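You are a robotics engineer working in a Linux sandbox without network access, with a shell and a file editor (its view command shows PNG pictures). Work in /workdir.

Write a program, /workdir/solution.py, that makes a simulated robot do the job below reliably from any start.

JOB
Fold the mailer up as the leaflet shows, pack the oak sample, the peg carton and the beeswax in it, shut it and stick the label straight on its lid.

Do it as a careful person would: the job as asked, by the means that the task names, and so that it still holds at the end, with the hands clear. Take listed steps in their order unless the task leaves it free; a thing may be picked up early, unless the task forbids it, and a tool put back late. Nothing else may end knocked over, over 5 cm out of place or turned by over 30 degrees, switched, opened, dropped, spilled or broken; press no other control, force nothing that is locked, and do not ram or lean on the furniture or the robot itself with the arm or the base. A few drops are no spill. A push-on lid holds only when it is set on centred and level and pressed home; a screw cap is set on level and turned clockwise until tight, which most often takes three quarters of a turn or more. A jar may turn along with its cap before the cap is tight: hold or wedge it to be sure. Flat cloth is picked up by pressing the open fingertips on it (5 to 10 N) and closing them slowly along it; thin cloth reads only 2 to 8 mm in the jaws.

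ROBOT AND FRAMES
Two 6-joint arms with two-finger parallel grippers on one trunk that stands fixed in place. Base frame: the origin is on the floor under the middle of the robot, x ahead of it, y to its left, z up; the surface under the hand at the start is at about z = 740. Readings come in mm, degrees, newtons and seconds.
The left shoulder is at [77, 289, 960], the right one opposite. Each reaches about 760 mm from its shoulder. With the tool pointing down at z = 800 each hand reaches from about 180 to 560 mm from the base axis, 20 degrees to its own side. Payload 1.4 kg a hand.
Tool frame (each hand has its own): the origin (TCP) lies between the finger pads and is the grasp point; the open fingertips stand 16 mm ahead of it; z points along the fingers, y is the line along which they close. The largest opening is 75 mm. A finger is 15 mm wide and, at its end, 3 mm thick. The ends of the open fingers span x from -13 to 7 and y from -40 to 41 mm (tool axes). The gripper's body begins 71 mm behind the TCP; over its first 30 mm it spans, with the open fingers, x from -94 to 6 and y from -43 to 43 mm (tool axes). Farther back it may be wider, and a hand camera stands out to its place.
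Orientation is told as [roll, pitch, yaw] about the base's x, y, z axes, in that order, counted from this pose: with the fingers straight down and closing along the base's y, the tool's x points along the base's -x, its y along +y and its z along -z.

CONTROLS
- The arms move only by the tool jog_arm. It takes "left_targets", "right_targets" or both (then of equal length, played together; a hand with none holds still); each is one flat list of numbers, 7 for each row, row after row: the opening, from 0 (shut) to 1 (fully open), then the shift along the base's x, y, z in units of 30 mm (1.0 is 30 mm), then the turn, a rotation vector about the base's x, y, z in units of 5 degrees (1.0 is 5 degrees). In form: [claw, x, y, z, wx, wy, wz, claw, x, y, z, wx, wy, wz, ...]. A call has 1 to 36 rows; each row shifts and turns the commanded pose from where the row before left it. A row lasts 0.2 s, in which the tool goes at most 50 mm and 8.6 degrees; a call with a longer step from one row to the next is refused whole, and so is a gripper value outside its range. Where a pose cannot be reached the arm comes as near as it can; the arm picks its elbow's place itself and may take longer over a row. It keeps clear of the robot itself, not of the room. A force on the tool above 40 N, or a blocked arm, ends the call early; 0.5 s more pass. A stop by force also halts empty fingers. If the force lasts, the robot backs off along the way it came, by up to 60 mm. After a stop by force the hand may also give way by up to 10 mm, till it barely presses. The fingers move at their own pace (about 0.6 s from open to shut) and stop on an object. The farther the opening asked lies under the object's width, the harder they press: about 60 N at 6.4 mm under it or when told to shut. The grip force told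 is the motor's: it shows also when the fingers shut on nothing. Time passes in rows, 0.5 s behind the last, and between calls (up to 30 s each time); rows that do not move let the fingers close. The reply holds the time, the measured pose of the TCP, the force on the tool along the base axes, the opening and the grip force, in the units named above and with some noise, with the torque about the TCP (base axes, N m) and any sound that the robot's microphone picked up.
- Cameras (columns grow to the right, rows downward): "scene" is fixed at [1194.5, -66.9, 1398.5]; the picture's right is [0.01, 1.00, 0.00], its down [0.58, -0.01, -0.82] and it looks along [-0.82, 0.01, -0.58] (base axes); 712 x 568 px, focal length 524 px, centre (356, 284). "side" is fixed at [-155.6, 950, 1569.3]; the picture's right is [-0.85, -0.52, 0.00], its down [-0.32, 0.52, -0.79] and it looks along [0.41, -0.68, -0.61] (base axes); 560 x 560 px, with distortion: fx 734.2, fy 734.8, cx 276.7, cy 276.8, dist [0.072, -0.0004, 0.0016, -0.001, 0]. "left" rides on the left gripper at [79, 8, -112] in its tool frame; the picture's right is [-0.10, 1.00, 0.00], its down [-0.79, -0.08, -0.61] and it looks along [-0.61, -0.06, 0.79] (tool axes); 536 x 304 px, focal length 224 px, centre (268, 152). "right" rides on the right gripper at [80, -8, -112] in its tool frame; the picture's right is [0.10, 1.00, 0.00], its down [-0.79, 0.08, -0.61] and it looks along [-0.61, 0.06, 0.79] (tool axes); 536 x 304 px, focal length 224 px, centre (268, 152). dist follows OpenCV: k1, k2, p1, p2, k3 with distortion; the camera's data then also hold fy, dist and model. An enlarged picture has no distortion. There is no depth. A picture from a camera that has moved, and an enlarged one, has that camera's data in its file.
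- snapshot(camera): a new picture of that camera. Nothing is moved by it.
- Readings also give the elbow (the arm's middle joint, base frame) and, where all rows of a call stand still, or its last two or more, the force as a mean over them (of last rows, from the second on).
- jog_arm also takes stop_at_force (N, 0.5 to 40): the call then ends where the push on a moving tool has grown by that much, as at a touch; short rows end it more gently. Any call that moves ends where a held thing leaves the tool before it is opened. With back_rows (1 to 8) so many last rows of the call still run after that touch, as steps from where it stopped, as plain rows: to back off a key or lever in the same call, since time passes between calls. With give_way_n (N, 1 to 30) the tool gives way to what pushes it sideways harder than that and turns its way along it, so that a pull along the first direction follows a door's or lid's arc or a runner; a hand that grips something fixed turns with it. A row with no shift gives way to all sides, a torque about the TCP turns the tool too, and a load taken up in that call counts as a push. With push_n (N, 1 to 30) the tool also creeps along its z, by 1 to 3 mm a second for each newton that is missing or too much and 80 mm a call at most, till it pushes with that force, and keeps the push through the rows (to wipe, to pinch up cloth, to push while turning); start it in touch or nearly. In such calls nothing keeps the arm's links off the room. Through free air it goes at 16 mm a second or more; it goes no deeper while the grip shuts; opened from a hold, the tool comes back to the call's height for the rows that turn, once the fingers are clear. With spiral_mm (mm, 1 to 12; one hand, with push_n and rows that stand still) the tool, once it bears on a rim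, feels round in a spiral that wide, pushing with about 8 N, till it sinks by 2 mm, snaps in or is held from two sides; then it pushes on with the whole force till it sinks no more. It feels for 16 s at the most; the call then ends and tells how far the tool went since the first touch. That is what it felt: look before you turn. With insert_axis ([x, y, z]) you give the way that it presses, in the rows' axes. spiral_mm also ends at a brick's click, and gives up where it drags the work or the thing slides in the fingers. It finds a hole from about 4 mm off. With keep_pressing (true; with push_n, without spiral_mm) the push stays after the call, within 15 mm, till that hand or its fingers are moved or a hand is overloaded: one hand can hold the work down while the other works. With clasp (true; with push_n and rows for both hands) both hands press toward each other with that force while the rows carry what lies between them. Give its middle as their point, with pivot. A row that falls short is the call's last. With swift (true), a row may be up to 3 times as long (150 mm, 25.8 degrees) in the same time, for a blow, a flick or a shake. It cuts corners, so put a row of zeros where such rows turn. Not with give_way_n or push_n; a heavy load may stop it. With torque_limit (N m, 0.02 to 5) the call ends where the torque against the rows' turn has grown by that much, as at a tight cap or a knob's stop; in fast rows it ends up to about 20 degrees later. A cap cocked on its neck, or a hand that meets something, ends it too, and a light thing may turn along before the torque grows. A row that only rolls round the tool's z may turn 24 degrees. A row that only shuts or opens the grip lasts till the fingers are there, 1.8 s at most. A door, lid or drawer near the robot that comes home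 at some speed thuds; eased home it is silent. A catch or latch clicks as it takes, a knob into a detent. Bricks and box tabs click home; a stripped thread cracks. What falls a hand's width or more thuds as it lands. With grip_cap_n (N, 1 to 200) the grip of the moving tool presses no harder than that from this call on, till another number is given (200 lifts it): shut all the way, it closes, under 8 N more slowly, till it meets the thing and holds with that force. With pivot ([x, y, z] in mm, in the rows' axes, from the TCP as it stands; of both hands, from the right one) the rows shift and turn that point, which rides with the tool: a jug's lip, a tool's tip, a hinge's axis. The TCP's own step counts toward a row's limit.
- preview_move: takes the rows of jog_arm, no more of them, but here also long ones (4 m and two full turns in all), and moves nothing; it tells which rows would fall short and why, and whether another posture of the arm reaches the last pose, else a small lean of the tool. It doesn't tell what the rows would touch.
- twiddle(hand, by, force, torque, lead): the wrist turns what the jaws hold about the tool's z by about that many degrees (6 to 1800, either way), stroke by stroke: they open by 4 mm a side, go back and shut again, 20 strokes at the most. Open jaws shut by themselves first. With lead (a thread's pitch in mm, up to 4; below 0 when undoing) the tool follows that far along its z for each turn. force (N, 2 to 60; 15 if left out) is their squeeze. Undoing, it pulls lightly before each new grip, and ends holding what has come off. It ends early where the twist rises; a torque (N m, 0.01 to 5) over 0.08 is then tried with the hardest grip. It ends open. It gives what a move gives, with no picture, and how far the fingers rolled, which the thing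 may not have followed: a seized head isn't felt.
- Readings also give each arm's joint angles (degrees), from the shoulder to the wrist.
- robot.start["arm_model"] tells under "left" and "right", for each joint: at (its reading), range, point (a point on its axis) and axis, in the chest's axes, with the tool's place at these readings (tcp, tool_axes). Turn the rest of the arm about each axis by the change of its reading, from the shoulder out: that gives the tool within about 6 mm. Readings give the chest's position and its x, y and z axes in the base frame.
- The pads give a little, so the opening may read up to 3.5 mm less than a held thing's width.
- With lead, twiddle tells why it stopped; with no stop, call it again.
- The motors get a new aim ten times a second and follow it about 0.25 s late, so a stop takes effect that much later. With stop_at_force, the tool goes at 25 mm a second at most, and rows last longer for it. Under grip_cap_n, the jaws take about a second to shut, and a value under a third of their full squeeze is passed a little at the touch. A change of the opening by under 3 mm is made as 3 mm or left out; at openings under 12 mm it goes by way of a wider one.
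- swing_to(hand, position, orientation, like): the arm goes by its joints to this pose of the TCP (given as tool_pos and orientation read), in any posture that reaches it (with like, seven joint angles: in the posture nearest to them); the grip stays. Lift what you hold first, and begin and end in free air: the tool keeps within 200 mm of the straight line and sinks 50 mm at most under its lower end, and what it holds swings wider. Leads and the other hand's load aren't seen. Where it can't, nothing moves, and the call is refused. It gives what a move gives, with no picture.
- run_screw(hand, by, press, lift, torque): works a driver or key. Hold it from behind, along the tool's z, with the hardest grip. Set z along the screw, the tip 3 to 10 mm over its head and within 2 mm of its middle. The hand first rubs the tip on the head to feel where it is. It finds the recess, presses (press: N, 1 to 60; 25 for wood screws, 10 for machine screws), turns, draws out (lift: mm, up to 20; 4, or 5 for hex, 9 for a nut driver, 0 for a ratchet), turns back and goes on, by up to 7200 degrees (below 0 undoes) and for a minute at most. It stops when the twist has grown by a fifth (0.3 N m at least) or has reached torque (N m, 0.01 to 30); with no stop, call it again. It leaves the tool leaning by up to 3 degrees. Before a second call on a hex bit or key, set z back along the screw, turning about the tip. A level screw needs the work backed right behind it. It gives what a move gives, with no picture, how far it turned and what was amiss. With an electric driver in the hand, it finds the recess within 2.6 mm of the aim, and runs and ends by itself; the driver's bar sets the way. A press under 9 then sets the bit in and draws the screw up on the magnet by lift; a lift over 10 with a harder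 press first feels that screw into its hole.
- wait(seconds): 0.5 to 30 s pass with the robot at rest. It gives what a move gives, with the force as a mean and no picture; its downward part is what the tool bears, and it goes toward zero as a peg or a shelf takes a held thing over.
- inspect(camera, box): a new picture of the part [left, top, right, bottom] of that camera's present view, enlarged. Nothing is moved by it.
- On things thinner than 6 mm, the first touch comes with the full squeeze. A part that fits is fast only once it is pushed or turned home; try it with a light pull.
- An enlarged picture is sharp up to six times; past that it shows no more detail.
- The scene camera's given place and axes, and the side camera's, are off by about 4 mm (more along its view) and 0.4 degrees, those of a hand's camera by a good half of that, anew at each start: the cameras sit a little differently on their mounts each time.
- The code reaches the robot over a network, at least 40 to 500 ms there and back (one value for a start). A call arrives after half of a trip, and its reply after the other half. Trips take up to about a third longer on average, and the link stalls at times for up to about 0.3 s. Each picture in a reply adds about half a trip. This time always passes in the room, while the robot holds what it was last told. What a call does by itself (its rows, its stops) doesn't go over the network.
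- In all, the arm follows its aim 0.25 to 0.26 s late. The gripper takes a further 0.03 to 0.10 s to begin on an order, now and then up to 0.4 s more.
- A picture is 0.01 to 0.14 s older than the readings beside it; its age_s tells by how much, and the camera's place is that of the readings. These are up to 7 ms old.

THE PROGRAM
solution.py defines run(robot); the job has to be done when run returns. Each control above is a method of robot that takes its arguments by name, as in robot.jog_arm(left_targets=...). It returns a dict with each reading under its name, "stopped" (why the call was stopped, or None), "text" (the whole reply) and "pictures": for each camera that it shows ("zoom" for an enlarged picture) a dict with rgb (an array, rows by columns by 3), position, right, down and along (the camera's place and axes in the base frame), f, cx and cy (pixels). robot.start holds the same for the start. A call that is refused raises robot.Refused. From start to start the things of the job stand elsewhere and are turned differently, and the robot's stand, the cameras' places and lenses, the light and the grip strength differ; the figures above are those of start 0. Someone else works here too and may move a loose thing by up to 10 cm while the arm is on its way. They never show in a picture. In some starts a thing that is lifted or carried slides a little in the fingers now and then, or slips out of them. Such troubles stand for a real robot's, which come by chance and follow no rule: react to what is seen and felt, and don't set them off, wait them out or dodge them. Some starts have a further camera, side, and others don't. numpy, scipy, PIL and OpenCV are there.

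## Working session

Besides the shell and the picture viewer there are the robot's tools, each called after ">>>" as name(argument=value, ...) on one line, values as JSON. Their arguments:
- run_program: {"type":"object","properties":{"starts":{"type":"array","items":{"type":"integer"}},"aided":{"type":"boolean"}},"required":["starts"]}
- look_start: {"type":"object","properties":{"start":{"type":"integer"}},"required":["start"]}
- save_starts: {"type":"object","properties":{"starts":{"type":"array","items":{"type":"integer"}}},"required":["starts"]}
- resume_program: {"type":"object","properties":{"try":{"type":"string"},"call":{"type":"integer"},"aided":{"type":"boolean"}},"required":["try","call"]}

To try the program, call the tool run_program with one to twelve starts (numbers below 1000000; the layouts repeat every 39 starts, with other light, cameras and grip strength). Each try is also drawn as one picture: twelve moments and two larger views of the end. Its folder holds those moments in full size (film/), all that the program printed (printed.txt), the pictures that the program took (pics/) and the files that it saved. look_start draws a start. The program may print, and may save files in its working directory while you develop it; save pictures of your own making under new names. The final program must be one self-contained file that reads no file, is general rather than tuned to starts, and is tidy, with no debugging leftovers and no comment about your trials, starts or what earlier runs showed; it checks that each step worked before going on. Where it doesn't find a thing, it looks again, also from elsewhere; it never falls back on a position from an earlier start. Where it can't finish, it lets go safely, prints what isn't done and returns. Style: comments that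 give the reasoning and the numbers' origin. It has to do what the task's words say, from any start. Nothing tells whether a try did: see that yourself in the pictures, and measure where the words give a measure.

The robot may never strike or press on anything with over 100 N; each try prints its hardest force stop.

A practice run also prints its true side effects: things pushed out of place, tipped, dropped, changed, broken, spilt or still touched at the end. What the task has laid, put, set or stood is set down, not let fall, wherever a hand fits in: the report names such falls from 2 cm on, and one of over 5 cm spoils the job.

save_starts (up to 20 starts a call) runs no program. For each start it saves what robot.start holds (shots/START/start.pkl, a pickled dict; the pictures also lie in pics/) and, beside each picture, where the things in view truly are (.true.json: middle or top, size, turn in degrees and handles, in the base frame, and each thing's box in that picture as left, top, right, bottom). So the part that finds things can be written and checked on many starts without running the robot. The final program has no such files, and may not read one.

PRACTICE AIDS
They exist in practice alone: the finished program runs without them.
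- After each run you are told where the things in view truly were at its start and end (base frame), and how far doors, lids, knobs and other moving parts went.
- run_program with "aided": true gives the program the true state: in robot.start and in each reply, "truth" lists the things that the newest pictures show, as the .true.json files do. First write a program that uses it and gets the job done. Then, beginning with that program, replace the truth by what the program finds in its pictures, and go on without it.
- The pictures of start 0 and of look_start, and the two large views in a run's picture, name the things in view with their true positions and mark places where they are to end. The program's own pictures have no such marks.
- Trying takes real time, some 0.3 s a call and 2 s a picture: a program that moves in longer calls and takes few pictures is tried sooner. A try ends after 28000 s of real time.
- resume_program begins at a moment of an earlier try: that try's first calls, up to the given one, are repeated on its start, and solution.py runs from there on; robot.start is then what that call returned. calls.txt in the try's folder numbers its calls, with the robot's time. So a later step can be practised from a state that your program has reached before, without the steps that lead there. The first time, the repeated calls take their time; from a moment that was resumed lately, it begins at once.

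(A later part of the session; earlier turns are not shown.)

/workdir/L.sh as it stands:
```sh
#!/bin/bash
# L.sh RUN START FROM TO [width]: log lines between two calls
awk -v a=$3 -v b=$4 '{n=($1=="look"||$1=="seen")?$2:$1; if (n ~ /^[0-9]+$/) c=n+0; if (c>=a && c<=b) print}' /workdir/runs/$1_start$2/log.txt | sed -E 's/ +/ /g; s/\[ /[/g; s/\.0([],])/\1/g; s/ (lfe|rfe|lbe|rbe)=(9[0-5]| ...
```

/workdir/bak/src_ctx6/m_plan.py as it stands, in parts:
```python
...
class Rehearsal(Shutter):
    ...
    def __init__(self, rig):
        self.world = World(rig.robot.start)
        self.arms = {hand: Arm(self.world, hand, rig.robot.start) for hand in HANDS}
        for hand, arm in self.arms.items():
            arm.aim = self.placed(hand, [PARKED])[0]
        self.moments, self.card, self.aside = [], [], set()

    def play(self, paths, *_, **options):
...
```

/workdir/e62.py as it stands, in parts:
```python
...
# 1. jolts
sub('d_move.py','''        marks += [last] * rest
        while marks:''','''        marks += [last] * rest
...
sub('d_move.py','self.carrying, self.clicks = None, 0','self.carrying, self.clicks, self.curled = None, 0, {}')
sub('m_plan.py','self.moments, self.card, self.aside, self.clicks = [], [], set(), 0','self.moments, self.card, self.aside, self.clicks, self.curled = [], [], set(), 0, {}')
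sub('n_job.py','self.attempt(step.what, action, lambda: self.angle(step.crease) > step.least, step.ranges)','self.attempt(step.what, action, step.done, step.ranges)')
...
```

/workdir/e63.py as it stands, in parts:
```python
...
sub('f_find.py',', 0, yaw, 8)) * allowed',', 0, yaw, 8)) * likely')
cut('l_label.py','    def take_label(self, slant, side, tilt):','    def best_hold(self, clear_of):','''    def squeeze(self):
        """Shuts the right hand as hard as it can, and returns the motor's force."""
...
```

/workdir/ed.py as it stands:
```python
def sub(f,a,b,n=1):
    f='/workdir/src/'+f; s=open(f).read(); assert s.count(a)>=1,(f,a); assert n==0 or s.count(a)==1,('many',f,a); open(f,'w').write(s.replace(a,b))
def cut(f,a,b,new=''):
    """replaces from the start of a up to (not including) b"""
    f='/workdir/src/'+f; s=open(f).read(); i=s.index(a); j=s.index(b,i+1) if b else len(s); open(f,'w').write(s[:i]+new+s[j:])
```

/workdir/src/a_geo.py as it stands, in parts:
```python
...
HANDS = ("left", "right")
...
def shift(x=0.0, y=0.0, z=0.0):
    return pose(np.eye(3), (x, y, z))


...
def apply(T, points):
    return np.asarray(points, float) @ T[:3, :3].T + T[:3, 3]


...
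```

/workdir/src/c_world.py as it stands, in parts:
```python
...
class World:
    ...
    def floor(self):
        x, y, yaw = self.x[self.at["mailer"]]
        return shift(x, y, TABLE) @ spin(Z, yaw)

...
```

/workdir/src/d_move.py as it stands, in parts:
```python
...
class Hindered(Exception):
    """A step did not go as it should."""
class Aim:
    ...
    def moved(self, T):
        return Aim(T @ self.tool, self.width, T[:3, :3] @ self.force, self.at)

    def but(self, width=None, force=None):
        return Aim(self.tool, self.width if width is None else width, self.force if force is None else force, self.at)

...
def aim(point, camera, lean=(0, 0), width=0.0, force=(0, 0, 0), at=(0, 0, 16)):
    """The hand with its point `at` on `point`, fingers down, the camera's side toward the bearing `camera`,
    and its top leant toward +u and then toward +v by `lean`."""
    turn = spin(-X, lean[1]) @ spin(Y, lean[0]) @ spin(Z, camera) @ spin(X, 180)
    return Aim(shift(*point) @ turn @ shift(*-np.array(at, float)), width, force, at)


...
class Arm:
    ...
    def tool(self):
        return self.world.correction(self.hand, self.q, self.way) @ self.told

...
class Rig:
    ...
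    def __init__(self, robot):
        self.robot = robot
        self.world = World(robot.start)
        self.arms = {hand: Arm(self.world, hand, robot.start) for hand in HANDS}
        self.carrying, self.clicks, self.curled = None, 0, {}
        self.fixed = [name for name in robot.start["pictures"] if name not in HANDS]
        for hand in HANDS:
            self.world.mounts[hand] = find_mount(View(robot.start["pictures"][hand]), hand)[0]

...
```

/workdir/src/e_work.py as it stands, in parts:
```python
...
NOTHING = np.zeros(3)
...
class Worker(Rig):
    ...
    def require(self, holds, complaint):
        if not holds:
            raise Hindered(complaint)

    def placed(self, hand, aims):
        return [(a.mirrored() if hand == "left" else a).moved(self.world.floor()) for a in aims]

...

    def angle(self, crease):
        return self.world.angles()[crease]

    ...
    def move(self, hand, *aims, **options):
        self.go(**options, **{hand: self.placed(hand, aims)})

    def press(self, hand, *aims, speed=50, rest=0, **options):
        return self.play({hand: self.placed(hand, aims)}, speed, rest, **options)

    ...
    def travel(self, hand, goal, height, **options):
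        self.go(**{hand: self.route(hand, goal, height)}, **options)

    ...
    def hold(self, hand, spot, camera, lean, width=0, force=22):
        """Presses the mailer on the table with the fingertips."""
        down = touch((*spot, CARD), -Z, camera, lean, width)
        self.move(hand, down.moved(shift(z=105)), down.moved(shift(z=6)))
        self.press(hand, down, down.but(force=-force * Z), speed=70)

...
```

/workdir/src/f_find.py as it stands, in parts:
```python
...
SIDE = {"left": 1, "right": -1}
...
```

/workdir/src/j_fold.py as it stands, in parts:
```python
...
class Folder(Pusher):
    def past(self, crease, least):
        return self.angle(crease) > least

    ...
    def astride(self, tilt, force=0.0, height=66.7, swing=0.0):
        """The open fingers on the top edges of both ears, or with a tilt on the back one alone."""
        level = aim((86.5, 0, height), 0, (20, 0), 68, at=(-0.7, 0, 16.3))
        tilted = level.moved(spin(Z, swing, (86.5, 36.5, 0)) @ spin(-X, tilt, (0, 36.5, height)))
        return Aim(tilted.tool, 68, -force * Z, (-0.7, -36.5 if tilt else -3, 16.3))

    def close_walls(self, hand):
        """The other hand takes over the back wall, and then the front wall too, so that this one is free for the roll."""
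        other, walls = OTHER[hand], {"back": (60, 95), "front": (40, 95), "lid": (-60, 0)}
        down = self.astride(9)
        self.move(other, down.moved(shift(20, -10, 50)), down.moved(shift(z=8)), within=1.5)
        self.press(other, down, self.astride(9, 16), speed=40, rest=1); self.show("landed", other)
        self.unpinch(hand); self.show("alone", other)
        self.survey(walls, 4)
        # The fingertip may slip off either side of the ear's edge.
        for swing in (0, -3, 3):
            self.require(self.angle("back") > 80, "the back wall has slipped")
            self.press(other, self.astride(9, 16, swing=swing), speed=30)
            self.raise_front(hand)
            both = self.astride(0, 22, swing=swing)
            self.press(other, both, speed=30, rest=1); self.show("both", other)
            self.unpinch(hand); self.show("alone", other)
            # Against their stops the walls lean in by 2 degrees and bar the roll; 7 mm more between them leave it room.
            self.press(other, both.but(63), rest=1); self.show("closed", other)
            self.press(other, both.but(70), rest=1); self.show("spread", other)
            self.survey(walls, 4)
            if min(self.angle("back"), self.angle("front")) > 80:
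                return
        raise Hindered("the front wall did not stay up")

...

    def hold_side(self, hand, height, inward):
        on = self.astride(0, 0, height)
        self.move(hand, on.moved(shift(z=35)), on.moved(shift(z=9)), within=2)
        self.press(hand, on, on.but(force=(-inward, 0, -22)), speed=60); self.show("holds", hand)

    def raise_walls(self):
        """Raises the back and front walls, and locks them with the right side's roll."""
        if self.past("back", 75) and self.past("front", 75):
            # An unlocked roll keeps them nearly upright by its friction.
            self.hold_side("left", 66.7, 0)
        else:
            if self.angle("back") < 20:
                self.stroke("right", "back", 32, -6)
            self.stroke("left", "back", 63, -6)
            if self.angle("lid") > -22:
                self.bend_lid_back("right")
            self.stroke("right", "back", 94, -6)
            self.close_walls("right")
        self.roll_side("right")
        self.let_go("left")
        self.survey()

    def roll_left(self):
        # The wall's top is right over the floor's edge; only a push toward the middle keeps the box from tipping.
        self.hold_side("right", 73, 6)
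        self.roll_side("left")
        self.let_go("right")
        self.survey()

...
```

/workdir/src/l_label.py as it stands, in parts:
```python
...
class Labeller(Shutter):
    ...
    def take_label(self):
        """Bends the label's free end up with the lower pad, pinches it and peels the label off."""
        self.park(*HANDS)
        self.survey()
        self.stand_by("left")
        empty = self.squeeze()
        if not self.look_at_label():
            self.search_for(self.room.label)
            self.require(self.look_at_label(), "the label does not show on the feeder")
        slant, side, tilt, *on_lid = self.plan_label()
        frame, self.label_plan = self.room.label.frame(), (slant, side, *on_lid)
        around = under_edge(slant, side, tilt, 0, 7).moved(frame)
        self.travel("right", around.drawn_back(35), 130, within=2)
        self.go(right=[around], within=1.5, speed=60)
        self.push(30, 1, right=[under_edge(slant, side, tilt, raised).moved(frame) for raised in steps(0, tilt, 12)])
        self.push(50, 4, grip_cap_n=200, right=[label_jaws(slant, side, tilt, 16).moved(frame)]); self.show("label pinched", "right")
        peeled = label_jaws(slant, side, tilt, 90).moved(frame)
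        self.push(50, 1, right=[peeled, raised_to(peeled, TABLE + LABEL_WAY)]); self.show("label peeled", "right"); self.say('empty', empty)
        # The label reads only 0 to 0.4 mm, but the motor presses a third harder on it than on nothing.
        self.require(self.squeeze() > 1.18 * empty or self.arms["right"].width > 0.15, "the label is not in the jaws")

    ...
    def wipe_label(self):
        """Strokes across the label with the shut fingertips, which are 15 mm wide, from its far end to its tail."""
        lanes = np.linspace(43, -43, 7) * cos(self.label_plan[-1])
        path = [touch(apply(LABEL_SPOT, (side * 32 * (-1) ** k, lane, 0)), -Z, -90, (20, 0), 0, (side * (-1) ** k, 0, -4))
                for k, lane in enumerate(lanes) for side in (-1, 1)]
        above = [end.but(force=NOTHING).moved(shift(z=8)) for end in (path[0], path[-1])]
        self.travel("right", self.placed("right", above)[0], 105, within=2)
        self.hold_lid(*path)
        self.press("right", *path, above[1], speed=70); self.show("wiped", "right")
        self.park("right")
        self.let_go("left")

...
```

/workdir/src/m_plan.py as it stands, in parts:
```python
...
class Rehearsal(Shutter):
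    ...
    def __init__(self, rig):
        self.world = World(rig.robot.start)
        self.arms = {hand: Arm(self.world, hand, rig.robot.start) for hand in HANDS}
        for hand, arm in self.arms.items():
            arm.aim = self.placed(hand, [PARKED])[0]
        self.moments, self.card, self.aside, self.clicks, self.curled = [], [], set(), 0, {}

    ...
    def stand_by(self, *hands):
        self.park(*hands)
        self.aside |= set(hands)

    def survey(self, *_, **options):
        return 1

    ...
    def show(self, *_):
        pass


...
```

```bash
cd /workdir && cat src/k_shut.py; ./L.sh 066 30 560 630 230 | awk '!(/look/ && p==$2) {print} {p=$2}' | head -40
```

```text
# ---------------------------------------------------------------- shutting

WING_CREASE, LID_CREASE, TUCK_CREASE = 81.7, 128.0, 243.0
BESIDE = aim((215, 0, 200), 0, (40, -14), OPEN)


def in_plane(frame, point, slant, width, at=(0, 0, 10)):
    """The jaws round a panel, coming from its right side and by `slant` degrees from its far end."""
    return aim(NOTHING, 0, (90 - slant, 0), width, at=at).moved(frame @ shift(*point) @ spin(X, -90))


class Shutter(Folder):
    def steady(self, hand):
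        """Presses the box on the table by the front end of a side wall, leaning out of the lid's way."""
        if self.holds(hand):
            return
        if self.holds(OTHER[hand]):
            self.let_go(OTHER[hand])
        self.park(*HANDS)
        self.survey()
        on = aim((93, -18, 73), -127, (23, -25))
        self.move(hand, on.moved(shift(15, 0, 45)), on.moved(shift(z=7)), within=1.5)
        self.press(hand, on, on.but(force=(-5, 0, -20)), speed=50); self.show("steady", hand)

    def look_at_lid(self, hand, ranges):
        self.move(hand, BESIDE)
        self.survey(ranges, 3, (hand, "scene"))

    def raise_lid(self, hand, last=18):
        def pulling(angle, force):
            frame = self.panel(hand, "tuck", {"lid": angle})
            return aim(apply(frame, (10, 305, 0)), -105, (14, -39), 0, force * frame[:3, 2], (7, 0, -2))

        self.steady(OTHER[hand])
        rest = self.angle("lid")
        near = pulling(rest, 0).moved(shift(y=10, z=6))
        self.move(hand, near.moved(shift(120)), near)
        self.press(hand, *[pulling(a, 1.2) for a in steps(rest, last, 10)], speed=70, rest=1); self.show("raised", hand)
        self.press(hand, *[pulling(a, 0) for a in steps(last, -12)], pulling(-12, 0).moved(shift(120)), speed=120)
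        self.world.expect("lid", 2, 5)
        self.look_at_lid(hand, {"lid": (-35, 30)})

    def fold_wing(self, hand):
        name = hand + " wing"

        def pinching(angle, lid, width=0):
            frame = self.panel(hand, "right wing", {"lid": lid, "right wing": angle})
            return in_plane(frame, (WING_CREASE + 42, LID_CREASE + 68, CARD / 2), 42, width)

        self.steady(OTHER[hand])
        lid = self.angle("lid")
        around = pinching(self.angle(name), lid, 40)
        self.move(hand, around.drawn_back(60), around, within=2)
        self.press(hand, around.but(0), rest=5, grip_cap_n=200); self.show("pinched", hand)
        self.require(0.8 < self.arms[hand].width < 6, "the card is not in the jaws")
        low = min(lid, 0)
        self.press(hand, *[pinching(a, low) for a in steps(0, 105, 10)], speed=80, rest=1); self.show("twisted", hand)
        self.press(hand, *[pinching(a, low) for a in steps(105, 53, 10)], speed=120)
        self.press(hand, pinching(53, low, 36), rest=2)
        self.move(hand, pinching(53, low, 36).drawn_back(55), pinching(15, low, 36).drawn_back(75))
        self.world.expect(name, 53, 5)
        self.look_at_lid(hand, {"lid": (-35, 30), name: (0, 80)})

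        def squeezing(angle, force):
            # The front fingertip goes round the crease at 42 mm; the rear finger backs the lid.
            front, rear = CARD / 2 + 42 * sin(angle) - CARD / 2 * cos(angle), np.interp(angle, (90, 130), (-6, 0))
            frame = self.panel(hand, "lid", {"lid": np.interp(angle, (60, 90), (lid, min(lid, 0)))})
            jaws = in_plane(frame, (WING_CREASE + 42 * cos(angle) + 5, LID_CREASE + 68, CARD / 2 + (front + rear) / 2), 30,
                            front - rear + 3 * (angle < 175) - 4 * (angle >= 175), (0, 0, 16))
            return jaws.but(force=(-force * sin(angle), 0, -force / 2))

        lid, rest = self.angle("lid"), self.angle(name)
        near = squeezing(max(rest, 50), 0).moved(shift(12))
        self.move(hand, near.drawn_back(60), near, within=2)
        self.press(hand, *[squeezing(a, np.interp(a, (50, 110), (0.5, 3))) for a in steps(max(rest, 50), 120, 10)], speed=50); self.show("120", hand)
        self.press(hand, *[squeezing(a, 3) for a in steps(120, 170, 10)[1:]], speed=40); self.show("170", hand)
        self.press(hand, squeezing(180, 0).but(0), rest=4); self.show("flat", hand)
        self.press(hand, *[squeezing(a, 0) for a in steps(160, 75, 15)], speed=70); self.show("let", hand)
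        self.move(hand, squeezing(75, 0).drawn_back(60))
        self.world.expect(name, 93, 5)
        self.look_at_lid(hand, {"lid": (-35, 30), name: (30, 110)})

    def crease_tuck(self, hand):
        def pinching(lid, tuck, width=0):
            frame = self.panel(hand, "tuck", {"lid": lid, "tuck": tuck})
            return in_plane(frame, (38, TUCK_CREASE + 44, CARD / 2), 68, width)

        self.steady(OTHER[hand])
        # Up there the wrist must lean toward the robot by 15 degrees; the closing jaws bend the flap by what is lacking.
        lacking = max(15 - self.angle("lid"), 0)
        lid, first = self.angle("lid") - 0.38 * lacking, 1.38 * lacking
        around = pinching(lid, first, 44)
        self.move(hand, around.drawn_back(40).moved(shift(70)), around.drawn_back(40), around, within=2)
        self.press(hand, around.but(0), rest=5, grip_cap_n=200); self.show("pinched", hand)
        self.require(0.8 < self.arms[hand].width < 6, "the card is not in the jaws")
        self.press(hand, *[pinching(np.interp(a, (first, 116), (lid, -44)), a) for a in steps(first, 116, 8)], speed=70, rest=1); self.show("creased", hand)
        self.press(hand, *[pinching(np.interp(a, (58, 116), (-15, -44)), a) for a in steps(116, 58, 10)], speed=100); self.show("back", hand)
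        self.require(self.arms[hand].width > 0.8, "the flap has slipped from the jaws")
        self.press(hand, pinching(-15, 58, 36), rest=2)
        self.move(hand, pinching(-15, 58, 36).drawn_back(45), pinching(-15, 58, 36).drawn_back(45).moved(shift(90)))
        self.world.expect("lid", -8, 5)
        self.world.expect("tuck", 55, 2)
        self.look_at_lid(hand, {"lid": (-40, 20)})

    def shut(self, hand):
        self.steady(OTHER[hand])
        lid, rest = self.angle("lid"), self.angle("tuck")

        def force(lid, tuck):
            """What the front fingertip must put on the flap to turn both creases (some 150 and 190 N mm)."""
            across = np.clip(3.5 * (tuck - rest), 0, 190) / 38
            along = (150 - across * (115 * cos(tuck) + 38)) / (115 * sin(tuck))
            return self.panel(hand, "tuck", {"lid": lid, "tuck": tuck})[:3, :3] @ (0, along, across)

        def pushing(lid, tuck, lean, width):
            frame = self.panel(hand, "tuck", {"lid": lid, "tuck": tuck})
            return against("tuck", frame, (20, TUCK_CREASE + 38), 0, (22, -lean), width, 1).but(force=force(lid, tuck))

        def astride(lid, tuck):
            """The fingertips on both sides of the ridge: their distance sets the flap's angle."""
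            frames = [self.panel(hand, name, {"lid": lid, "tuck": tuck}) for name in ("tuck", "lid")]
            front, rear = apply(frames[0], (25, TUCK_CREASE + 38, 1)), apply(frames[1], (25, TUCK_CREASE - 30, -2))
            span = rear - front
            return aim((front + rear) / 2, 0, (22, -np.degrees(np.arctan2(span[2], span[1]))), np.linalg.norm(span),
                       force(lid, tuck), (7, 0, 16.3))

        def pressing(lid, lean, force, width=OPEN):
            frame = self.panel(hand, "lid", {"lid": lid})
            return aim(apply(frame, (25, TUCK_CREASE - 30, 1)), 0, (22, -lean), width, force * frame[:3, 2], (7, -width / 2, 16.3))

        near = pushing(lid, rest - 14, 22, OPEN).but(force=NOTHING)
        self.move(hand, near.moved(shift(100, 0, 45)), near.moved(shift(z=35)), near, within=2)
        knots, lids = (min(rest + 5, 79), 80, 97), np.maximum(lid, (-90, 20, 42))
        path = [pushing(np.interp(a, knots, lids), a, *blend(a, knots, (22, 18, 12), (75, 75, 50))) for a in steps(knots[0], 97, 3)]
        lacking = self.insist(hand, self.placed(hand, path)); self.show("lid 42", hand)
        # The flap's end clears the front wall if it is folded by 108 degrees when the lid is at 57.
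        for path in ([astride(max(np.interp(a, (100, 118), (43, 47)), lid), a) for a in steps(100, 118, 4)],
                     [astride(a, 118) for a in steps(max(47, lid), 56, 4)], [astride(a, 117) for a in steps(56, 66, 4)]):
            lacking = self.insist(hand, self.placed(hand, path), lacking); self.show("folded", hand)
        self.press(hand, pressing(66, 45, 3, 40), pressing(67, 25, 3, 60), pressing(68, 6, 3), speed=60, rest=1); self.show("opened", hand)
        self.press(hand, *[pressing(a, 6, np.interp(a, (66, 90), (3, 7))) for a in steps(70, 91, 6)], speed=40, rest=1); self.show("down", hand)
        self.press(hand, pressing(91, 6, 14), speed=40, rest=1); self.show("home", hand)
        self.press(hand, pressing(90, 6, 0), pressing(90, 6, 0).moved(shift(z=30)), speed=60, rest=1); self.show("off", hand)
        self.world.expect("lid", 88, 2)
        self.world.expect("tuck", 90, 2)
        self.look_at_lid(hand, {"lid": (40, 92)})
        self.let_go(OTHER[hand])

    def lid_steps(self):
        lid = {"lid": (-45, 40)}
        return [self.bend("raise the lid", partial(self.raise_lid, "right"), "lid", -14, lid),
                *(self.bend(f"fold the {hand} wing", partial(self.fold_wing, hand), f"{hand} wing", 80, {**lid, f"{hand} wing": (0, 110)})
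                  for hand in ("right", "left")),
                self.bend("crease the tuck flap", partial(self.crease_tuck, "left"), "tuck", 35, {**lid, ("tuck",): np.array([[0], [15], [55]])}),
                self.bend("shut the lid", partial(self.shut, "left"), "lid", 85, {"lid": (-30, 92), "tuck": (30, 125)})]
 look 561 326/608 [389. 7.1 -90.6] fr=89 ba=87 li=6 rfe=97 ro=90 rt=90 ri=90 lo=90 lt=90 li=90 | M=397,7,741,-90,0 lwt=87 low=90 liw=93 fw=89 li=3 bw=90
== raise the lid done at call 562 t=957
564 t=960 pinched: r [124 57 138] err[0 -1 0] w2.0 g51 F[0 2 4] M=397,7,741,-90,0 lwt=87 low=90 liw=93 rwt=81 fw=89 row=90 riw=99
565 t=966 twisted: r [72 24 141] err[1 -1 1] w2.0 g51 F[4 -3 0] M=397,7,741,-90,0 lwt=87 rlw=104 low=90 liw=93 rwt=81 li=-2 riw=99 row=90
 look 571 334/633 [388.8 6.2 -90.4] fr=89 ba=88 rfe=97 ro=90 rt=90 ri=90 rw=53 lo=90 lt=90 li=90 | M=397,7,741,-90,0 lwt=87 low=90 liw=92 fw=89 li=-2 bw=90 rlw=53 rwt=81
574 t=982 120: r [67 42 133] err[1 -4 -7] w43.2 g0 F[4 -3 0] M=397,7,741,-90,0 rlw=113 lwt=87 low=90 liw=92 rwt=81 riw=99 row=90
575 t=984 170: r [52 58 132] err[7 -1 -7] w12.0 g2 F[3 -9 1] M=397,7,741,-90,0 rlw=165 lwt=87 low=90 liw=92 rwt=81 fw=89
576 t=986 flat: r [51 60 132] err[6 -3 -6] w6.5 g24 F[2 -5 0] M=397,6,742,-90,0 rlw=172 lwt=87 low=90 liw=92 li=-2 rwt=81 fw=89
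577 t=988 let: r [96 44 134] err[-2 -3 -5] w52.2 g0 F[-1 -4 -1] M=397,6,741,-90,0 lwt=87 rlw=95 low=90 liw=92 rwt=81 li=-3 riw=99 row=90
 look 581 330/626 [388.7 5.5 -90.3] fr=89 ba=88 rfe=97 ro=90 rt=90 ri=90 rw=91 lo=90 lt=90 li=90 | M=397,6,741,-90,0 lwt=87 low=90 liw=92 fw=90 li=-3 bw=90 rlw=95 rwt=81
== fold the right wing done at call 582 t=993
 look 587 137/420 [391.1 4.6 -90.6] fr=89 ba=88 rfe=97 ro=90 rt=90 ri=90 rw=91 lo=90 lt=90 li=90 | M=397,6,741,-90,0 lwt=87 rwt=81 rlw=95 low=90 row=90 liw=92 riw=99
590 t=1010 steady: r [138 -106 15] err[45 -88 -58] w0.0 g38 F[1 2 0] M=397,6,741,-90,0 row=90 riw=99 lwt=87 rwt=81 low=90 liw=92 fw=90
595 t=1018 pinched: l [-125 62 135] err[-1 -3 -3] w2.0 g51 F[-1 -3 1] M=397,6,741,-90,0 lwt=87 row=90 riw=99 low=90 rwt=81 liw=92 li=-4
596 t=1023 twisted: l [-69 20 138] err[2 -4 -2] w2.0 g51 F[-5 -2 -2] M=408,-3,742,-83,0 llw=97 lwt=87 li=-3 liw=92 low=90 row=90 bw=90 riw=99
 look 602 195/680 [392.9 -3.7 -90.3] fr=89 ba=88 rfe=97 ro=90 rt=90 ri=90 rw=91 lo=90 lt=90 li=90 lw=50 | M=409,-3,741,-83,0 row=90 fw=90 riw=99 rwt=81 llw=45 lwt=87 rlw=95 low=90
607 t=1041 120: l [-65 45 135] err[1 -3 -5] w43.0 g0 F[-2 -3 1] M=397,-35,741,-79,0 llw=56 lwt=87 li=7 fw=90 low=90 liw=92 riw=99 row=90 rwt=81
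608 t=1043 170: l [-47 56 131] err[-2 -4 -7] w13.0 g0 F[-1 -4 1] M=395,-42,741,-79,0 llw=49 li=4 fw=90 lwt=87 riw=99 row=90 liw=92 low=90 rwt=81
609 t=1045 flat: l [-45 64 138] err[0 0 -1] w0.0 g39 F[0 -5 0] M=395,-42,741,-79,0 llw=49 li=4 fw=90 lwt=87 riw=99 row=90 rwt=81 liw=92 low=90
610 t=1047 let: l [-99 48 139] err[-1 0 -1] w50.2 g0 F[2 -4 -2] M=393,-42,741,-78,0 llw=49 fw=90 lwt=87 riw=99 row=90 rwt=81 li=3 low=90 liw=92
 look 614 21/555 [391.6 -4.2 -90. ] fr=89 ba=88 li=15 rfe=97 ro=90 rt=90 ri=90 rw=91 lo=90 lt=90 li=90 lw=93 | M=393,-42,741,-78,0 fw=90 riw=99 row=90 rwt=81 rlw=94 llw=49 bw=91 liw=92
TROUBLE fold the left wing the mailer has been moved
 look 622 83/338 [386.9 -42.6 -78. ] fr=89 ba=88 li=11 rfe=97 ro=90 rt=90 ri=90 rw=91 lo=90 lt=90 li=90 lw=65 | M=393,-42,741,-78,0 llw=49 rwt=81 lwt=87 rlw=94 row=90 low=90 riw=99 liw=92
628 t=1081 pinched: l [-73 -10 69] err[17 9 24] w0.2 g10 F[3 -3 12] M=431,-40,741,-94,0 lwt=92 fw=89 liw=87 low=90 llw=74 li=19 bw=88
TROUBLE fold the left wing the card is not in the jaws
```

```bash
cd /workdir && for t in "steady: r" "steady: l" "holds: r" "holds: l"; do echo "== $t"; grep -h " $t" runs/06[126]_*/log.txt | sed -E 's/.*err(\[[^]]*\]).*/\1/; s/ +/ /g; s/\[ /[/' | tr '\n' ' ' | fold -w 220; echo; done; grep -n "def force\|def lying\|def short_of\|def past\|def locked" -A4 src/*.py | head -40
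```

```text
== steady: r
[2 -6 -6] [3 -6 -6] [-1 -8 -4] [1 -7 -5] [3 -5 -6] [0 -6 -5] [2 -5 -6] [-1 -6 -5] [-2 -8 -4] [1 -7 -5] [3 -7 -4] [-1 -7 -6] [1 -5 -5] [0 -8 -5] [0 -7 -4] [0 -7 -3] [-1 -6 -3] [-1 -6 -4] [4 -5 -3] [1 -9 -6] [1 -7 -5] [2 -
5 -5] [1 -7 -4] [2 -5 -4] [1 -6 -5] [1 -4 -4] [2 -7 -6] [2 -5 -4] [5 -4 -5] [45 -88 -58] [3 -9 -6] [0 -8 -6] [0 -6 -4] 
== steady: l
[-2 -5 -5] [-1 -4 -4] [-1 -2 -2] [-2 -5 -5] [0 -5 -4] [-2 -7 -7] [-2 -5 -5] [-1 -6 -4] [-2 -6 -5] [-1 -8 -6] [-2 -7 -4] [-2 -5 -3] [2 -10 -5] [-2 -6 -5] [-2 -4 -2] [-1 -8 -5] [-4 -5 -5] [0 -6 -5] [-2 -7 -5] [0 -7 -5] [-1
 -5 -6] [-3 -6 -5] [-1 -6 -4] [0 -8 -6] [-2 -5 -5] [2 -7 -4] [1 -6 -4] [-4 -5 -3] [0 -5 -4] [-2 -5 -5] [-1 -5 -4] 
== holds: r
[-2 -1 0] [-2 -1 0] [-2 -3 -2] [-2 -2 1] [-2 -2 0] [-2 -2 -1] [-3 -2 -2] [-12 -47 -45] [-4 -1 -2] [-2 -2 -1] [-3 -4 -2] [-3 -2 0] [-1 -2 0] [-2 -3 -4] [-3 -2 1] [-4 -1 0] [0 -4 -2] [-3 -1 0] [-2 -4 -2] [-2 -2 -1] [-4 -3 
-1] [1 -2 -3] [-3 -3 0] [-2 -3 -2] [-3 -2 0] [-2 -2 -1] [0 -1 -2] [-3 -5 -2] [-3 -1 0] [-4 -1 -1] [-3 -3 0] [-2 0 1] [-2 -6 -5] [-4 -1 -2] [-1 -3 -2] 
== holds: l
[1 2 0] [0 2 0] [2 0 -2] [0 -1 -1] [1 0 1] [0 0 0] [1 1 -1] [1 -2 -1] [3 3 -4] [2 1 -4] [1 -1 0] [0 0 0] [0 -1 -1] [1 0 0] [1 0 -1] [1 1 -2] [1 2 0] [0 0 0] [0 1 0] [0 0 0] [-1 1 -1] [0 -1 -1] [2 3 0] [0 1 1] [0 2 -2] [1
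 0 -2] [0 0 -2] [1 0 -1] [1 -2 -1] [1 1 -1] [0 -1 -3] [0 0 -3] [1 0 -1] [0 2 -1] [2 -1 -1] [1 2 0] [1 -1 -2] [1 0 -1] [1 2 -2] [1 0 -1] [-1 -1 -3] [-1 -4 -2] [1 -2 -1] [-1 0 -1] [0 -1 0] [0 0 0] [1 3 -1] [0 0 0] [1 1 -3]
 [1 0 -3] 
src/i_push.py:18:def lying(lie):
src/i_push.py-19-    return shift(lie[0], lie[1], TABLE) @ spin(Z, lie[2])
src/i_push.py-20-
src/i_push.py-21-
src/i_push.py-22-def pushed(site, force, travel):
--
src/i_push.py:39:    def short_of(self, goal):
src/i_push.py-40-        change = goal - self.lie()
src/i_push.py-41-        return np.r_[change[:2], (change[2] + 180) % 360 - 180]
src/i_push.py-42-
src/i_push.py-43-    def reach(self, hand, places):
--
src/j_fold.py:23:    def past(self, crease, least):
src/j_fold.py-24-        return self.angle(crease) > least
src/j_fold.py-25-
src/j_fold.py:26:    def locked(self, hand):
src/j_fold.py-27-        """Whether tabs have clicked since this side was curled."""
src/j_fold.py-28-        return self.clicks > self.curled.get(hand, np.inf)
src/j_fold.py-29-
src/j_fold.py-30-    def pad(self, hand, crease, angle, overlap, along=0.0, across=0.0):
--
src/k_shut.py:111:        def force(lid, tuck):
src/k_shut.py-112-            """What the front fingertip must put on the flap to turn both creases (some 150 and 190 N mm)."""
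src/k_shut.py-113-            across = np.clip(3.5 * (tuck - rest), 0, 190) / 38
src/k_shut.py-114-            along = (150 - across * (115 * cos(tuck) + 38)) / (115 * sin(tuck))
src/k_shut.py-115-            return self.panel(hand, "tuck", {"lid": lid, "tuck": tuck})[:3, :3] @ (0, along, across)
```

```bash
cd /workdir && ./L.sh 066 31 578 606 200 | grep -v " look "; ./L.sh 066 29 600 630 200 | grep -v " look "; grep -h "leant\|touched" runs/06[126]_*/log.txt | cut -c1-80 | sort | uniq | head; grep "steady" runs/066_start30/log.txt | cut -c1-90
```

```text
579 t=970 label over: r [12 -13 141] err[0 1 1] w0.2 g56 F[-3 1 1] li=90 fw=89 rwt=87 lwt=89 llw=94 bw=91 riw=92 row=90 low=90
580 t=971 label laid: r [13 -16 122] err[1 -1 1] w0.2 g56 F[8 -1 2] li=90 fw=89 rwt=87 lwt=89 llw=94 riw=92 bw=91 row=90 low=90
581 t=973 label laid: r [12 -29 82] err[1 3 4] w0.2 g56 F[-1 2 4] li=90 fw=89 rwt=87 riw=92 llw=94 lwt=89 row=90 bw=91 low=90
584 t=980 holds: l [-88 30 72] err[1 3 -1] w0.0 g40 F[-3 3 19] lwt=89 li=90 llw=94 fw=89 low=90 rwt=87 riw=92 row=90 bw=91
586 t=983 label left: r [15 -66 78] err[4 1 -1] w14.3 g0 F[-3 2 -2] lwt=89 fw=89 llw=94 low=90 li=91 bw=91 rwt=87 riw=92 row=90
 590 ['the right forearm leant on something, up to 15 N', ('the right forearm leant on something, up to 15 N', '')]
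596 t=1004 holds: l [-88 0 73] err[0 0 0] w0.0 g42 F[-4 -1 18] lwt=89 llw=94 low=90 li=91 bw=91 rwt=87 riw=92 fw=89 row=90
598 t=1014 wiped: r [50 -44 81] err[-3 -1 -1] w0.0 g42 F[0 3 -3] lwt=89 llw=94 low=90 rwt=87 li=91 riw=92 row=90 fw=89 bw=91
 seen 605 label 0.79 393-20j 91 err 1.9 0.8 1.2 z=810 tilt=2
== stick the label done at call 606 t=1025
END 606 1024.8 cpu 32 wall 1774 MB 256
601 t=1014 label pinched: r [411 -140 90] err[2 3 4] w0.2 g57 F[2 3 1] M=392,4,741,-91,0 lwt=87 low=90 liw=92 llw=95 rwt=88 row=90
602 t=1017 label peeled: r [427 -104 177] err[1 -1 2] w0.2 g57 F[0 0 -2] M=392,4,741,-91,0 lwt=87 low=90 liw=92 llw=95 li=91 fw=89 tf=88
empty 44.3
610 t=1029 label over: r [14 -9 146] err[1 0 1] w0.2 g57 F[5 -1 0] li=91 rwt=88 fw=89 lwt=87 bw=91 riw=91 llw=95 row=90 low=90
611 t=1031 label laid: r [16 -12 123] err[2 -1 -3] w0.2 g57 F[-6 3 0] li=91 fw=89 rwt=88 lwt=87 riw=91 bw=91 row=90 llw=95 low=90
612 t=1033 label laid: r [17 -29 82] err[3 1 3] w0.2 g57 F[6 -1 4] li=91 fw=89 rwt=88 riw=91 row=90 llw=95 lwt=87 bw=91 low=90
615 t=1039 holds: l [-89 26 73] err[0 -1 0] w0.0 g44 F[-4 -4 18] lwt=87 li=91 llw=95 fw=89 low=90 rwt=88 riw=91 row=90 bw=91
617 t=1043 label left: r [13 -65 81] err[-1 1 2] w14.3 g0 F[-2 3 -1] lwt=87 llw=95 fw=89 low=90 li=91 bw=91 rwt=88 riw=91 row=90
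 621 ['right hand out of reach, approached as far as the arm can: row 3 (row 3: the arm would meet the other arm; short by 4.0 mm and 7.0 degrees)']
 622 ['right hand out of reach, approached as far as the arm can: row 1 (row 1: the arm would meet the other arm; short by 4.0 mm and 7.0 degrees)']
TROUBLE press the label on a pose is out of reach
 624 ['right hand out of reach, approached as far as the arm can: row 1 (row 1: the arm would meet the other arm; short by 3.0 mm and 1.0 degrees)']
   590 ['the right forearm leant on something, up to 15 N', ('the right forearm 
   688 ['the left forearm leant on something, up to 6 N', ('the left forearm lea
   689 ['the left forearm leant on something, up to 6 N', ('the left forearm lea
   690 ['the left forearm leant on something, up to 5 N', ('the left forearm lea
   691 ['the left forearm leant on something, up to 4 N', ('the left forearm lea
   692 ['the left forearm leant on something, up to 7 N', ('the left forearm lea
555 t=940 steady: l [-93 -23  69] err[ 0 -5 -4] w0.0 g36 F[-5  1 22] M=397,7,741,-90,0 lwt
590 t=1010 steady: r [ 138 -106   15] err[ 45 -88 -58] w0.0 g38 F[1 2 0] M=397,6,741,-90,0
656 t=1130 steady: r [ 96 -27  67] err[ 3 -9 -6] w0.0 g40 F[ 2  1 18] M=369,15,741,-95,0 r
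```

```bash
cd /workdir && python3 - <<'F'
from ed import *
sub('j_fold.py','''            self.survey(walls, 4)
            if min(self.angle("back"), self.angle("front")) > 80:
                return
        raise Hindered("the front wall did not stay up")
''','''            self.survey(walls, 4)
            if self.angle("front") > 70:
                return self.balance(other, both.but(70), walls)
        raise Hindered("the front wall did not stay up")

    def balance(self, hand, hold, walls):
        """A wall that bears too little leans out, and its ear then rises into the roll's way: the load is shifted to it."""
        for _ in range(3):
            back, front = self.angle("back"), self.angle("front")
            if not 65 < min(back, front) < 85:
                break
            hold.at[1] = np.clip(hold.at[1] - 3 * (front - back), -36, 36)
            self.press(hand, hold, rest=2); self.show("balanced", hand)
            self.survey(walls, 4)
        self.require(self.past("back", 80) and self.past("front", 80), "a wall did not stay up")
''')
cut('j_fold.py','    def hold_side(','    def raise_walls','''    def hold_side(self, hand, on, force):
        """Presses on the top of a side, which is only 10 mm wide. After a slip the next try is 2 mm farther from that edge."""
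        on = on.moved(shift(self.offsets[hand]))
        self.move(hand, on.moved(shift(10, 0, 42)), on.moved(shift(z=8)), within=1.5)
        self.press(hand, on, on.but(force=force), speed=50, rest=1); self.show("steady", hand)
        u, _, z = self.lag(hand)
        self.offsets[hand] -= 2 * np.sign(u) * (z < -15)
        self.require(z > -15, "the fingertips have slipped off the wall")

''')
sub('j_fold.py','self.hold_side("left", 66.7, 0)','self.hold_side("left", self.astride(0), -22 * Z)')
sub('j_fold.py','self.hold_side("right", 73, 6)','self.hold_side("right", self.astride(0, height=73), (-6, 0, -22))')
cut('k_shut.py','        on = aim((93, -18, 73), -127, (23, -25))','    def look_at_lid','''        self.hold_side(hand, aim((93, -18, 73), -127, (23, -25)), (-5, 0, -20))

''')
sub('e_work.py','''    def angle(self, crease):''','''    def lag(self, hand):
        """How far the hand is from its last aim, as the moves tell it."""
        arm = self.arms[hand]
        lag = self.world.floor()[:3, :3].T @ (apply(arm.tool(), arm.aim.at) - apply(arm.aim.tool, arm.aim.at))
        return lag * (-SIDE[hand], 1, 1)

    def angle(self, crease):''')
sub('d_move.py','self.carrying, self.clicks, self.curled = None, 0, {}','self.carrying, self.clicks, self.curled, self.offsets = None, 0, {}, dict.fromkeys(HANDS, 0)')
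sub('m_plan.py','''        self.moments, self.card, self.aside, self.clicks, self.curled = [], [], set(), 0, {}''','''        self.moments, self.card, self.aside = [], [], set()
        self.clicks, self.curled, self.offsets = 0, {}, dict.fromkeys(HANDS, 0)''')
sub('m_plan.py','''    def survey(self, *_, **options):''','''    def lag(self, hand):
        return NOTHING

    def survey(self, *_, **options):''')
sub('l_label.py','''        self.travel("right", self.placed("right", above)[0], 105, within=2)''','''        self.stand_by("left")
        self.travel("right", self.placed("right", above)[0], 105, within=2)''')
F
grep -n "def expect" -A6 src/c_world.py; export OMP_NUM_THREADS=1; ./mk.sh && V=9 python3 fake.py 9 | cut -c1-200 | tail -5; cat src/i_push.py
```

```text
48:    def expect(self, crease, angle, spread):
49-        self.reset([self.index(crease)], angle, spread)
50-
51-    def loosen(self, mm, degrees):
52-        """The mailer may have slid by about that much."""
53-        index = self.at["mailer"]
54-        self.P[index, index] += np.square([mm, mm, degrees])
   474 ['l bar 13 (0.4) #0 w4'] < 474 t=803 folded
   475 ['l bar 13 (0.5) #0 w4'] < 475 t=806 opened
label plan (np.float64(0.008), np.float64(0.0), -1, np.int64(55), np.int64(45), 0) < 496 t=849 label pinched
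   510 ['r bar 17 (0.6) #4 w4'] < 510 t=874 label left
END 527 910.9999999999998 cpu 24 wall 24 MB 332 < 


# ---------------------------------------------------------------- bringing the mailer to where it can be worked on
# A lie is the mailer's x, y and yaw. In the plans for pushes, places and turns are complex numbers.

# Where the blank's friction acts and its radius of gyration, from the area of its panels.
FRICTION_MIDDLE, FRICTION_RADIUS = 50j, 165.0
LIE_SCALE = np.array([1, 1, np.radians(FRICTION_RADIUS)])
# Edges of the right half that a fingertip can push on, with their inward normals.
PUSH_SITES = [(236, -1), (207 + 54j, -1j), (207 - 54j, 1j), (45 - 127.5j, 1j), (144 - 86j, -1),
              (144 + 86j, -1), (141 + 197j, -1), (131 + 117.5j, -0.47 - 0.88j), (77 + 268j, -1), (40 + 305j, -1j)]
PUSHES = np.array([(site, normal, normal * heading(slant), travel)
                   for site, normal in PUSH_SITES + [(-np.conj(site), -np.conj(normal)) for site, normal in PUSH_SITES]
                   for slant in (-18, 0, 18) for travel in (10, 18, 28, 40, 54, 70, 88, 108)])
RUN_UP = 19.0


def lying(lie):
    return shift(lie[0], lie[1], TABLE) @ spin(Z, lie[2])


def pushed(site, force, travel):
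    """The blank's shift and turn, in its own frame, while a fingertip that sticks at `site` travels so far."""
    rate = (np.conj(site - FRICTION_MIDDLE) * force).imag / FRICTION_RADIUS ** 2 + 1e-9
    turn = np.exp(1j * rate * travel / np.abs(force + 1j * rate * (site - FRICTION_MIDDLE)))
    return (force - 1j * rate * FRICTION_MIDDLE) * (turn - 1) / (1j * rate), turn


def apart(place, turn, lie):
    """About how far the blank's points are from where they would be in a lie."""
    return np.hypot(np.abs(place - flat(lie) + (turn - heading(lie[2])) * FRICTION_MIDDLE),
                    FRICTION_RADIUS * np.angle(turn / heading(lie[2])))


class Pusher(Carrier):
    def lie(self):
        return self.world.x[self.world.at["mailer"]]

    def short_of(self, goal):
        change = goal - self.lie()
        return np.r_[change[:2], (change[2] + 180) % 360 - 180]

    def reach(self, hand, places):
        """By how many mm an upright hand's places on the table are within its reach and clear of the crossbar."""
        distance = np.abs(places - flat(self.arms[hand].chain.points[0]))
        return np.min([505 - distance, distance - 215, places.real - 232, SIDE[hand] * places.imag + 90], 0)

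    def next_push(self, goal):
        """How near to the goal the best series of pushes in a beam search gets, and its first push. A push counts
        as 8 mm, which is about what its outcome is off."""
        site, normal, force, travel = PUSHES.T
        for_blank, for_hand = self.room.plan(8, 12), self.room.plan(32, 65)
        outline = flat(EDGE_POINT[EDGE_CUT][::7])
        place, turn = flat(self.lie()[None]), heading(self.lie()[2:])
        # What is too near already may stay so, but get no nearer.
        least = min(for_blank(place + turn * outline).min() - 1, 0)
        first, best = None, (np.inf, np.inf, None)
        for depth in range(7):
            p, r = place[:, None], turn[:, None]
            lies = [(p + r * step, r * spun) for step, spun in (pushed(site, force, travel.real * k) for k in (0.5, 1))]
            tips = np.array([p + r * (site - RUN_UP * normal)] + [p2 + r2 * (site - 7 * normal) for p2, r2 in lies])
            fine = (np.max([self.reach(hand, tips).min(0) for hand in HANDS], 0) > 0) & (for_hand(tips).min(0) > 0)
            parent, action = np.nonzero(fine & (np.abs(lies[1][0].real - 360) < 105))
            fine = np.min([for_blank(p2[parent, action, None] + r2[parent, action, None] * outline).min(1)
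                           for p2, r2 in lies], 0) >= least
            parent, action = parent[fine], action[fine]
            if len(parent) == 0:
                break
            place, turn = (part[parent, action] for part in lies[1])
            left = apart(place, turn, goal)
            # Of series that end alike, the one whose first push gains most is the least hurt by a surprise.
            first = np.c_[action, left] if first is None else first[parent]
            cost = np.maximum(left, 8) + 0.12 * first[:, 1] + 8 * depth
            order = np.argsort(cost)
            if cost[order[0]] < best[0]:
                best = cost[order[0]], left[order[0]], PUSHES[int(first[order[0], 0])]
            if left[order[0]] < 8:
                break
            cells = np.round(np.c_[place.real, place.imag, np.angle(turn) * FRICTION_RADIUS][order] / 14)
            kept = order[np.sort(np.unique(cells, axis=0, return_index=True)[1])[:120]]
            place, turn, first = place[kept], turn[kept], first[kept]
        return best[1:]

    def stroke_along(self, tips, z, lean, down, lie):
        """Draws the shut fingertips along places at the height z, pressing `down`, and looks whether the lie is reached."""
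        hand = max(HANDS, key=lambda hand: self.reach(hand, tips).min())
        # The camera points outward, as far as the wrist turns.
        camera = SIDE[hand] * max(90, SIDE[hand] * bearing(tips.mean() - flat(self.arms[hand].chain.points[0])) + 80)
        ways = np.gradient(tips) / np.abs(np.gradient(tips))
        path = [touch(solid(tip, z), -Z, camera, solid(lean, 0), 0, solid(2.5 * way, -down)) for tip, way in zip(tips, ways)]
        start, end = path[0].but(force=NOTHING), path[-1].but(force=NOTHING).moved(shift(*solid(-6 * ways[-1], 4)))
        self.stand_by(OTHER[hand])
        self.travel(hand, start.moved(shift(z=5)), 95, within=2.5)
        self.push(50, 1, **{hand: [start.but(force=-(down + 1) * Z)]})
        self.push(60, 1, **{hand: path[1:]})
        self.go(**{hand: [end, end.moved(shift(z=110))]}); self.say(f'stroke {hand} {z} {tips[0]:.0f} -> {lie}')
        self.world.reset(self.world.at["mailer"], lie, (3, 3, 1))
        self.survey((), 12 + abs(tips[-1] - tips[0]) / 3, (hand, "scene"))

    def push_blank(self, goal):
        left, push = self.next_push(goal)
        if left > 25 and self.lie()[0] > 375:
            return self.draw_nearer()
        self.require(push is not None, "no edge of the blank can be pushed")
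        (site, normal, force, travel), place, turn = push, flat(self.lie()), heading(self.lie()[2])
        step, spun = pushed(site, force, np.linspace(0, travel.real, 5))
        # The 4 degrees of lean keep the fingertip from riding up on the card.
        self.stroke_along(place + turn * np.r_[site - RUN_UP * normal, step + spun * (site - 7 * normal)], TABLE, 4 * turn * normal, 2,
                          solid(place + turn * step[-1], bearing(turn * spun[-1])))

    def draw_nearer(self):
        """For a blank whose far edges are out of reach: fingertips pressed on it take it along, if only by jerks."""
        spots = flat(self.lie()) + heading(self.lie()[2]) * np.array([128, -128, 70, -70, 93j, -93j])
        tips = max((spot - np.linspace(0, 90, 4) for spot in spots), key=lambda tips: max(self.reach(hand, tips).min() for hand in HANDS))
        self.stroke_along(tips, TABLE + CARD, -6, 5, self.lie() - (70, 0, 0))
```

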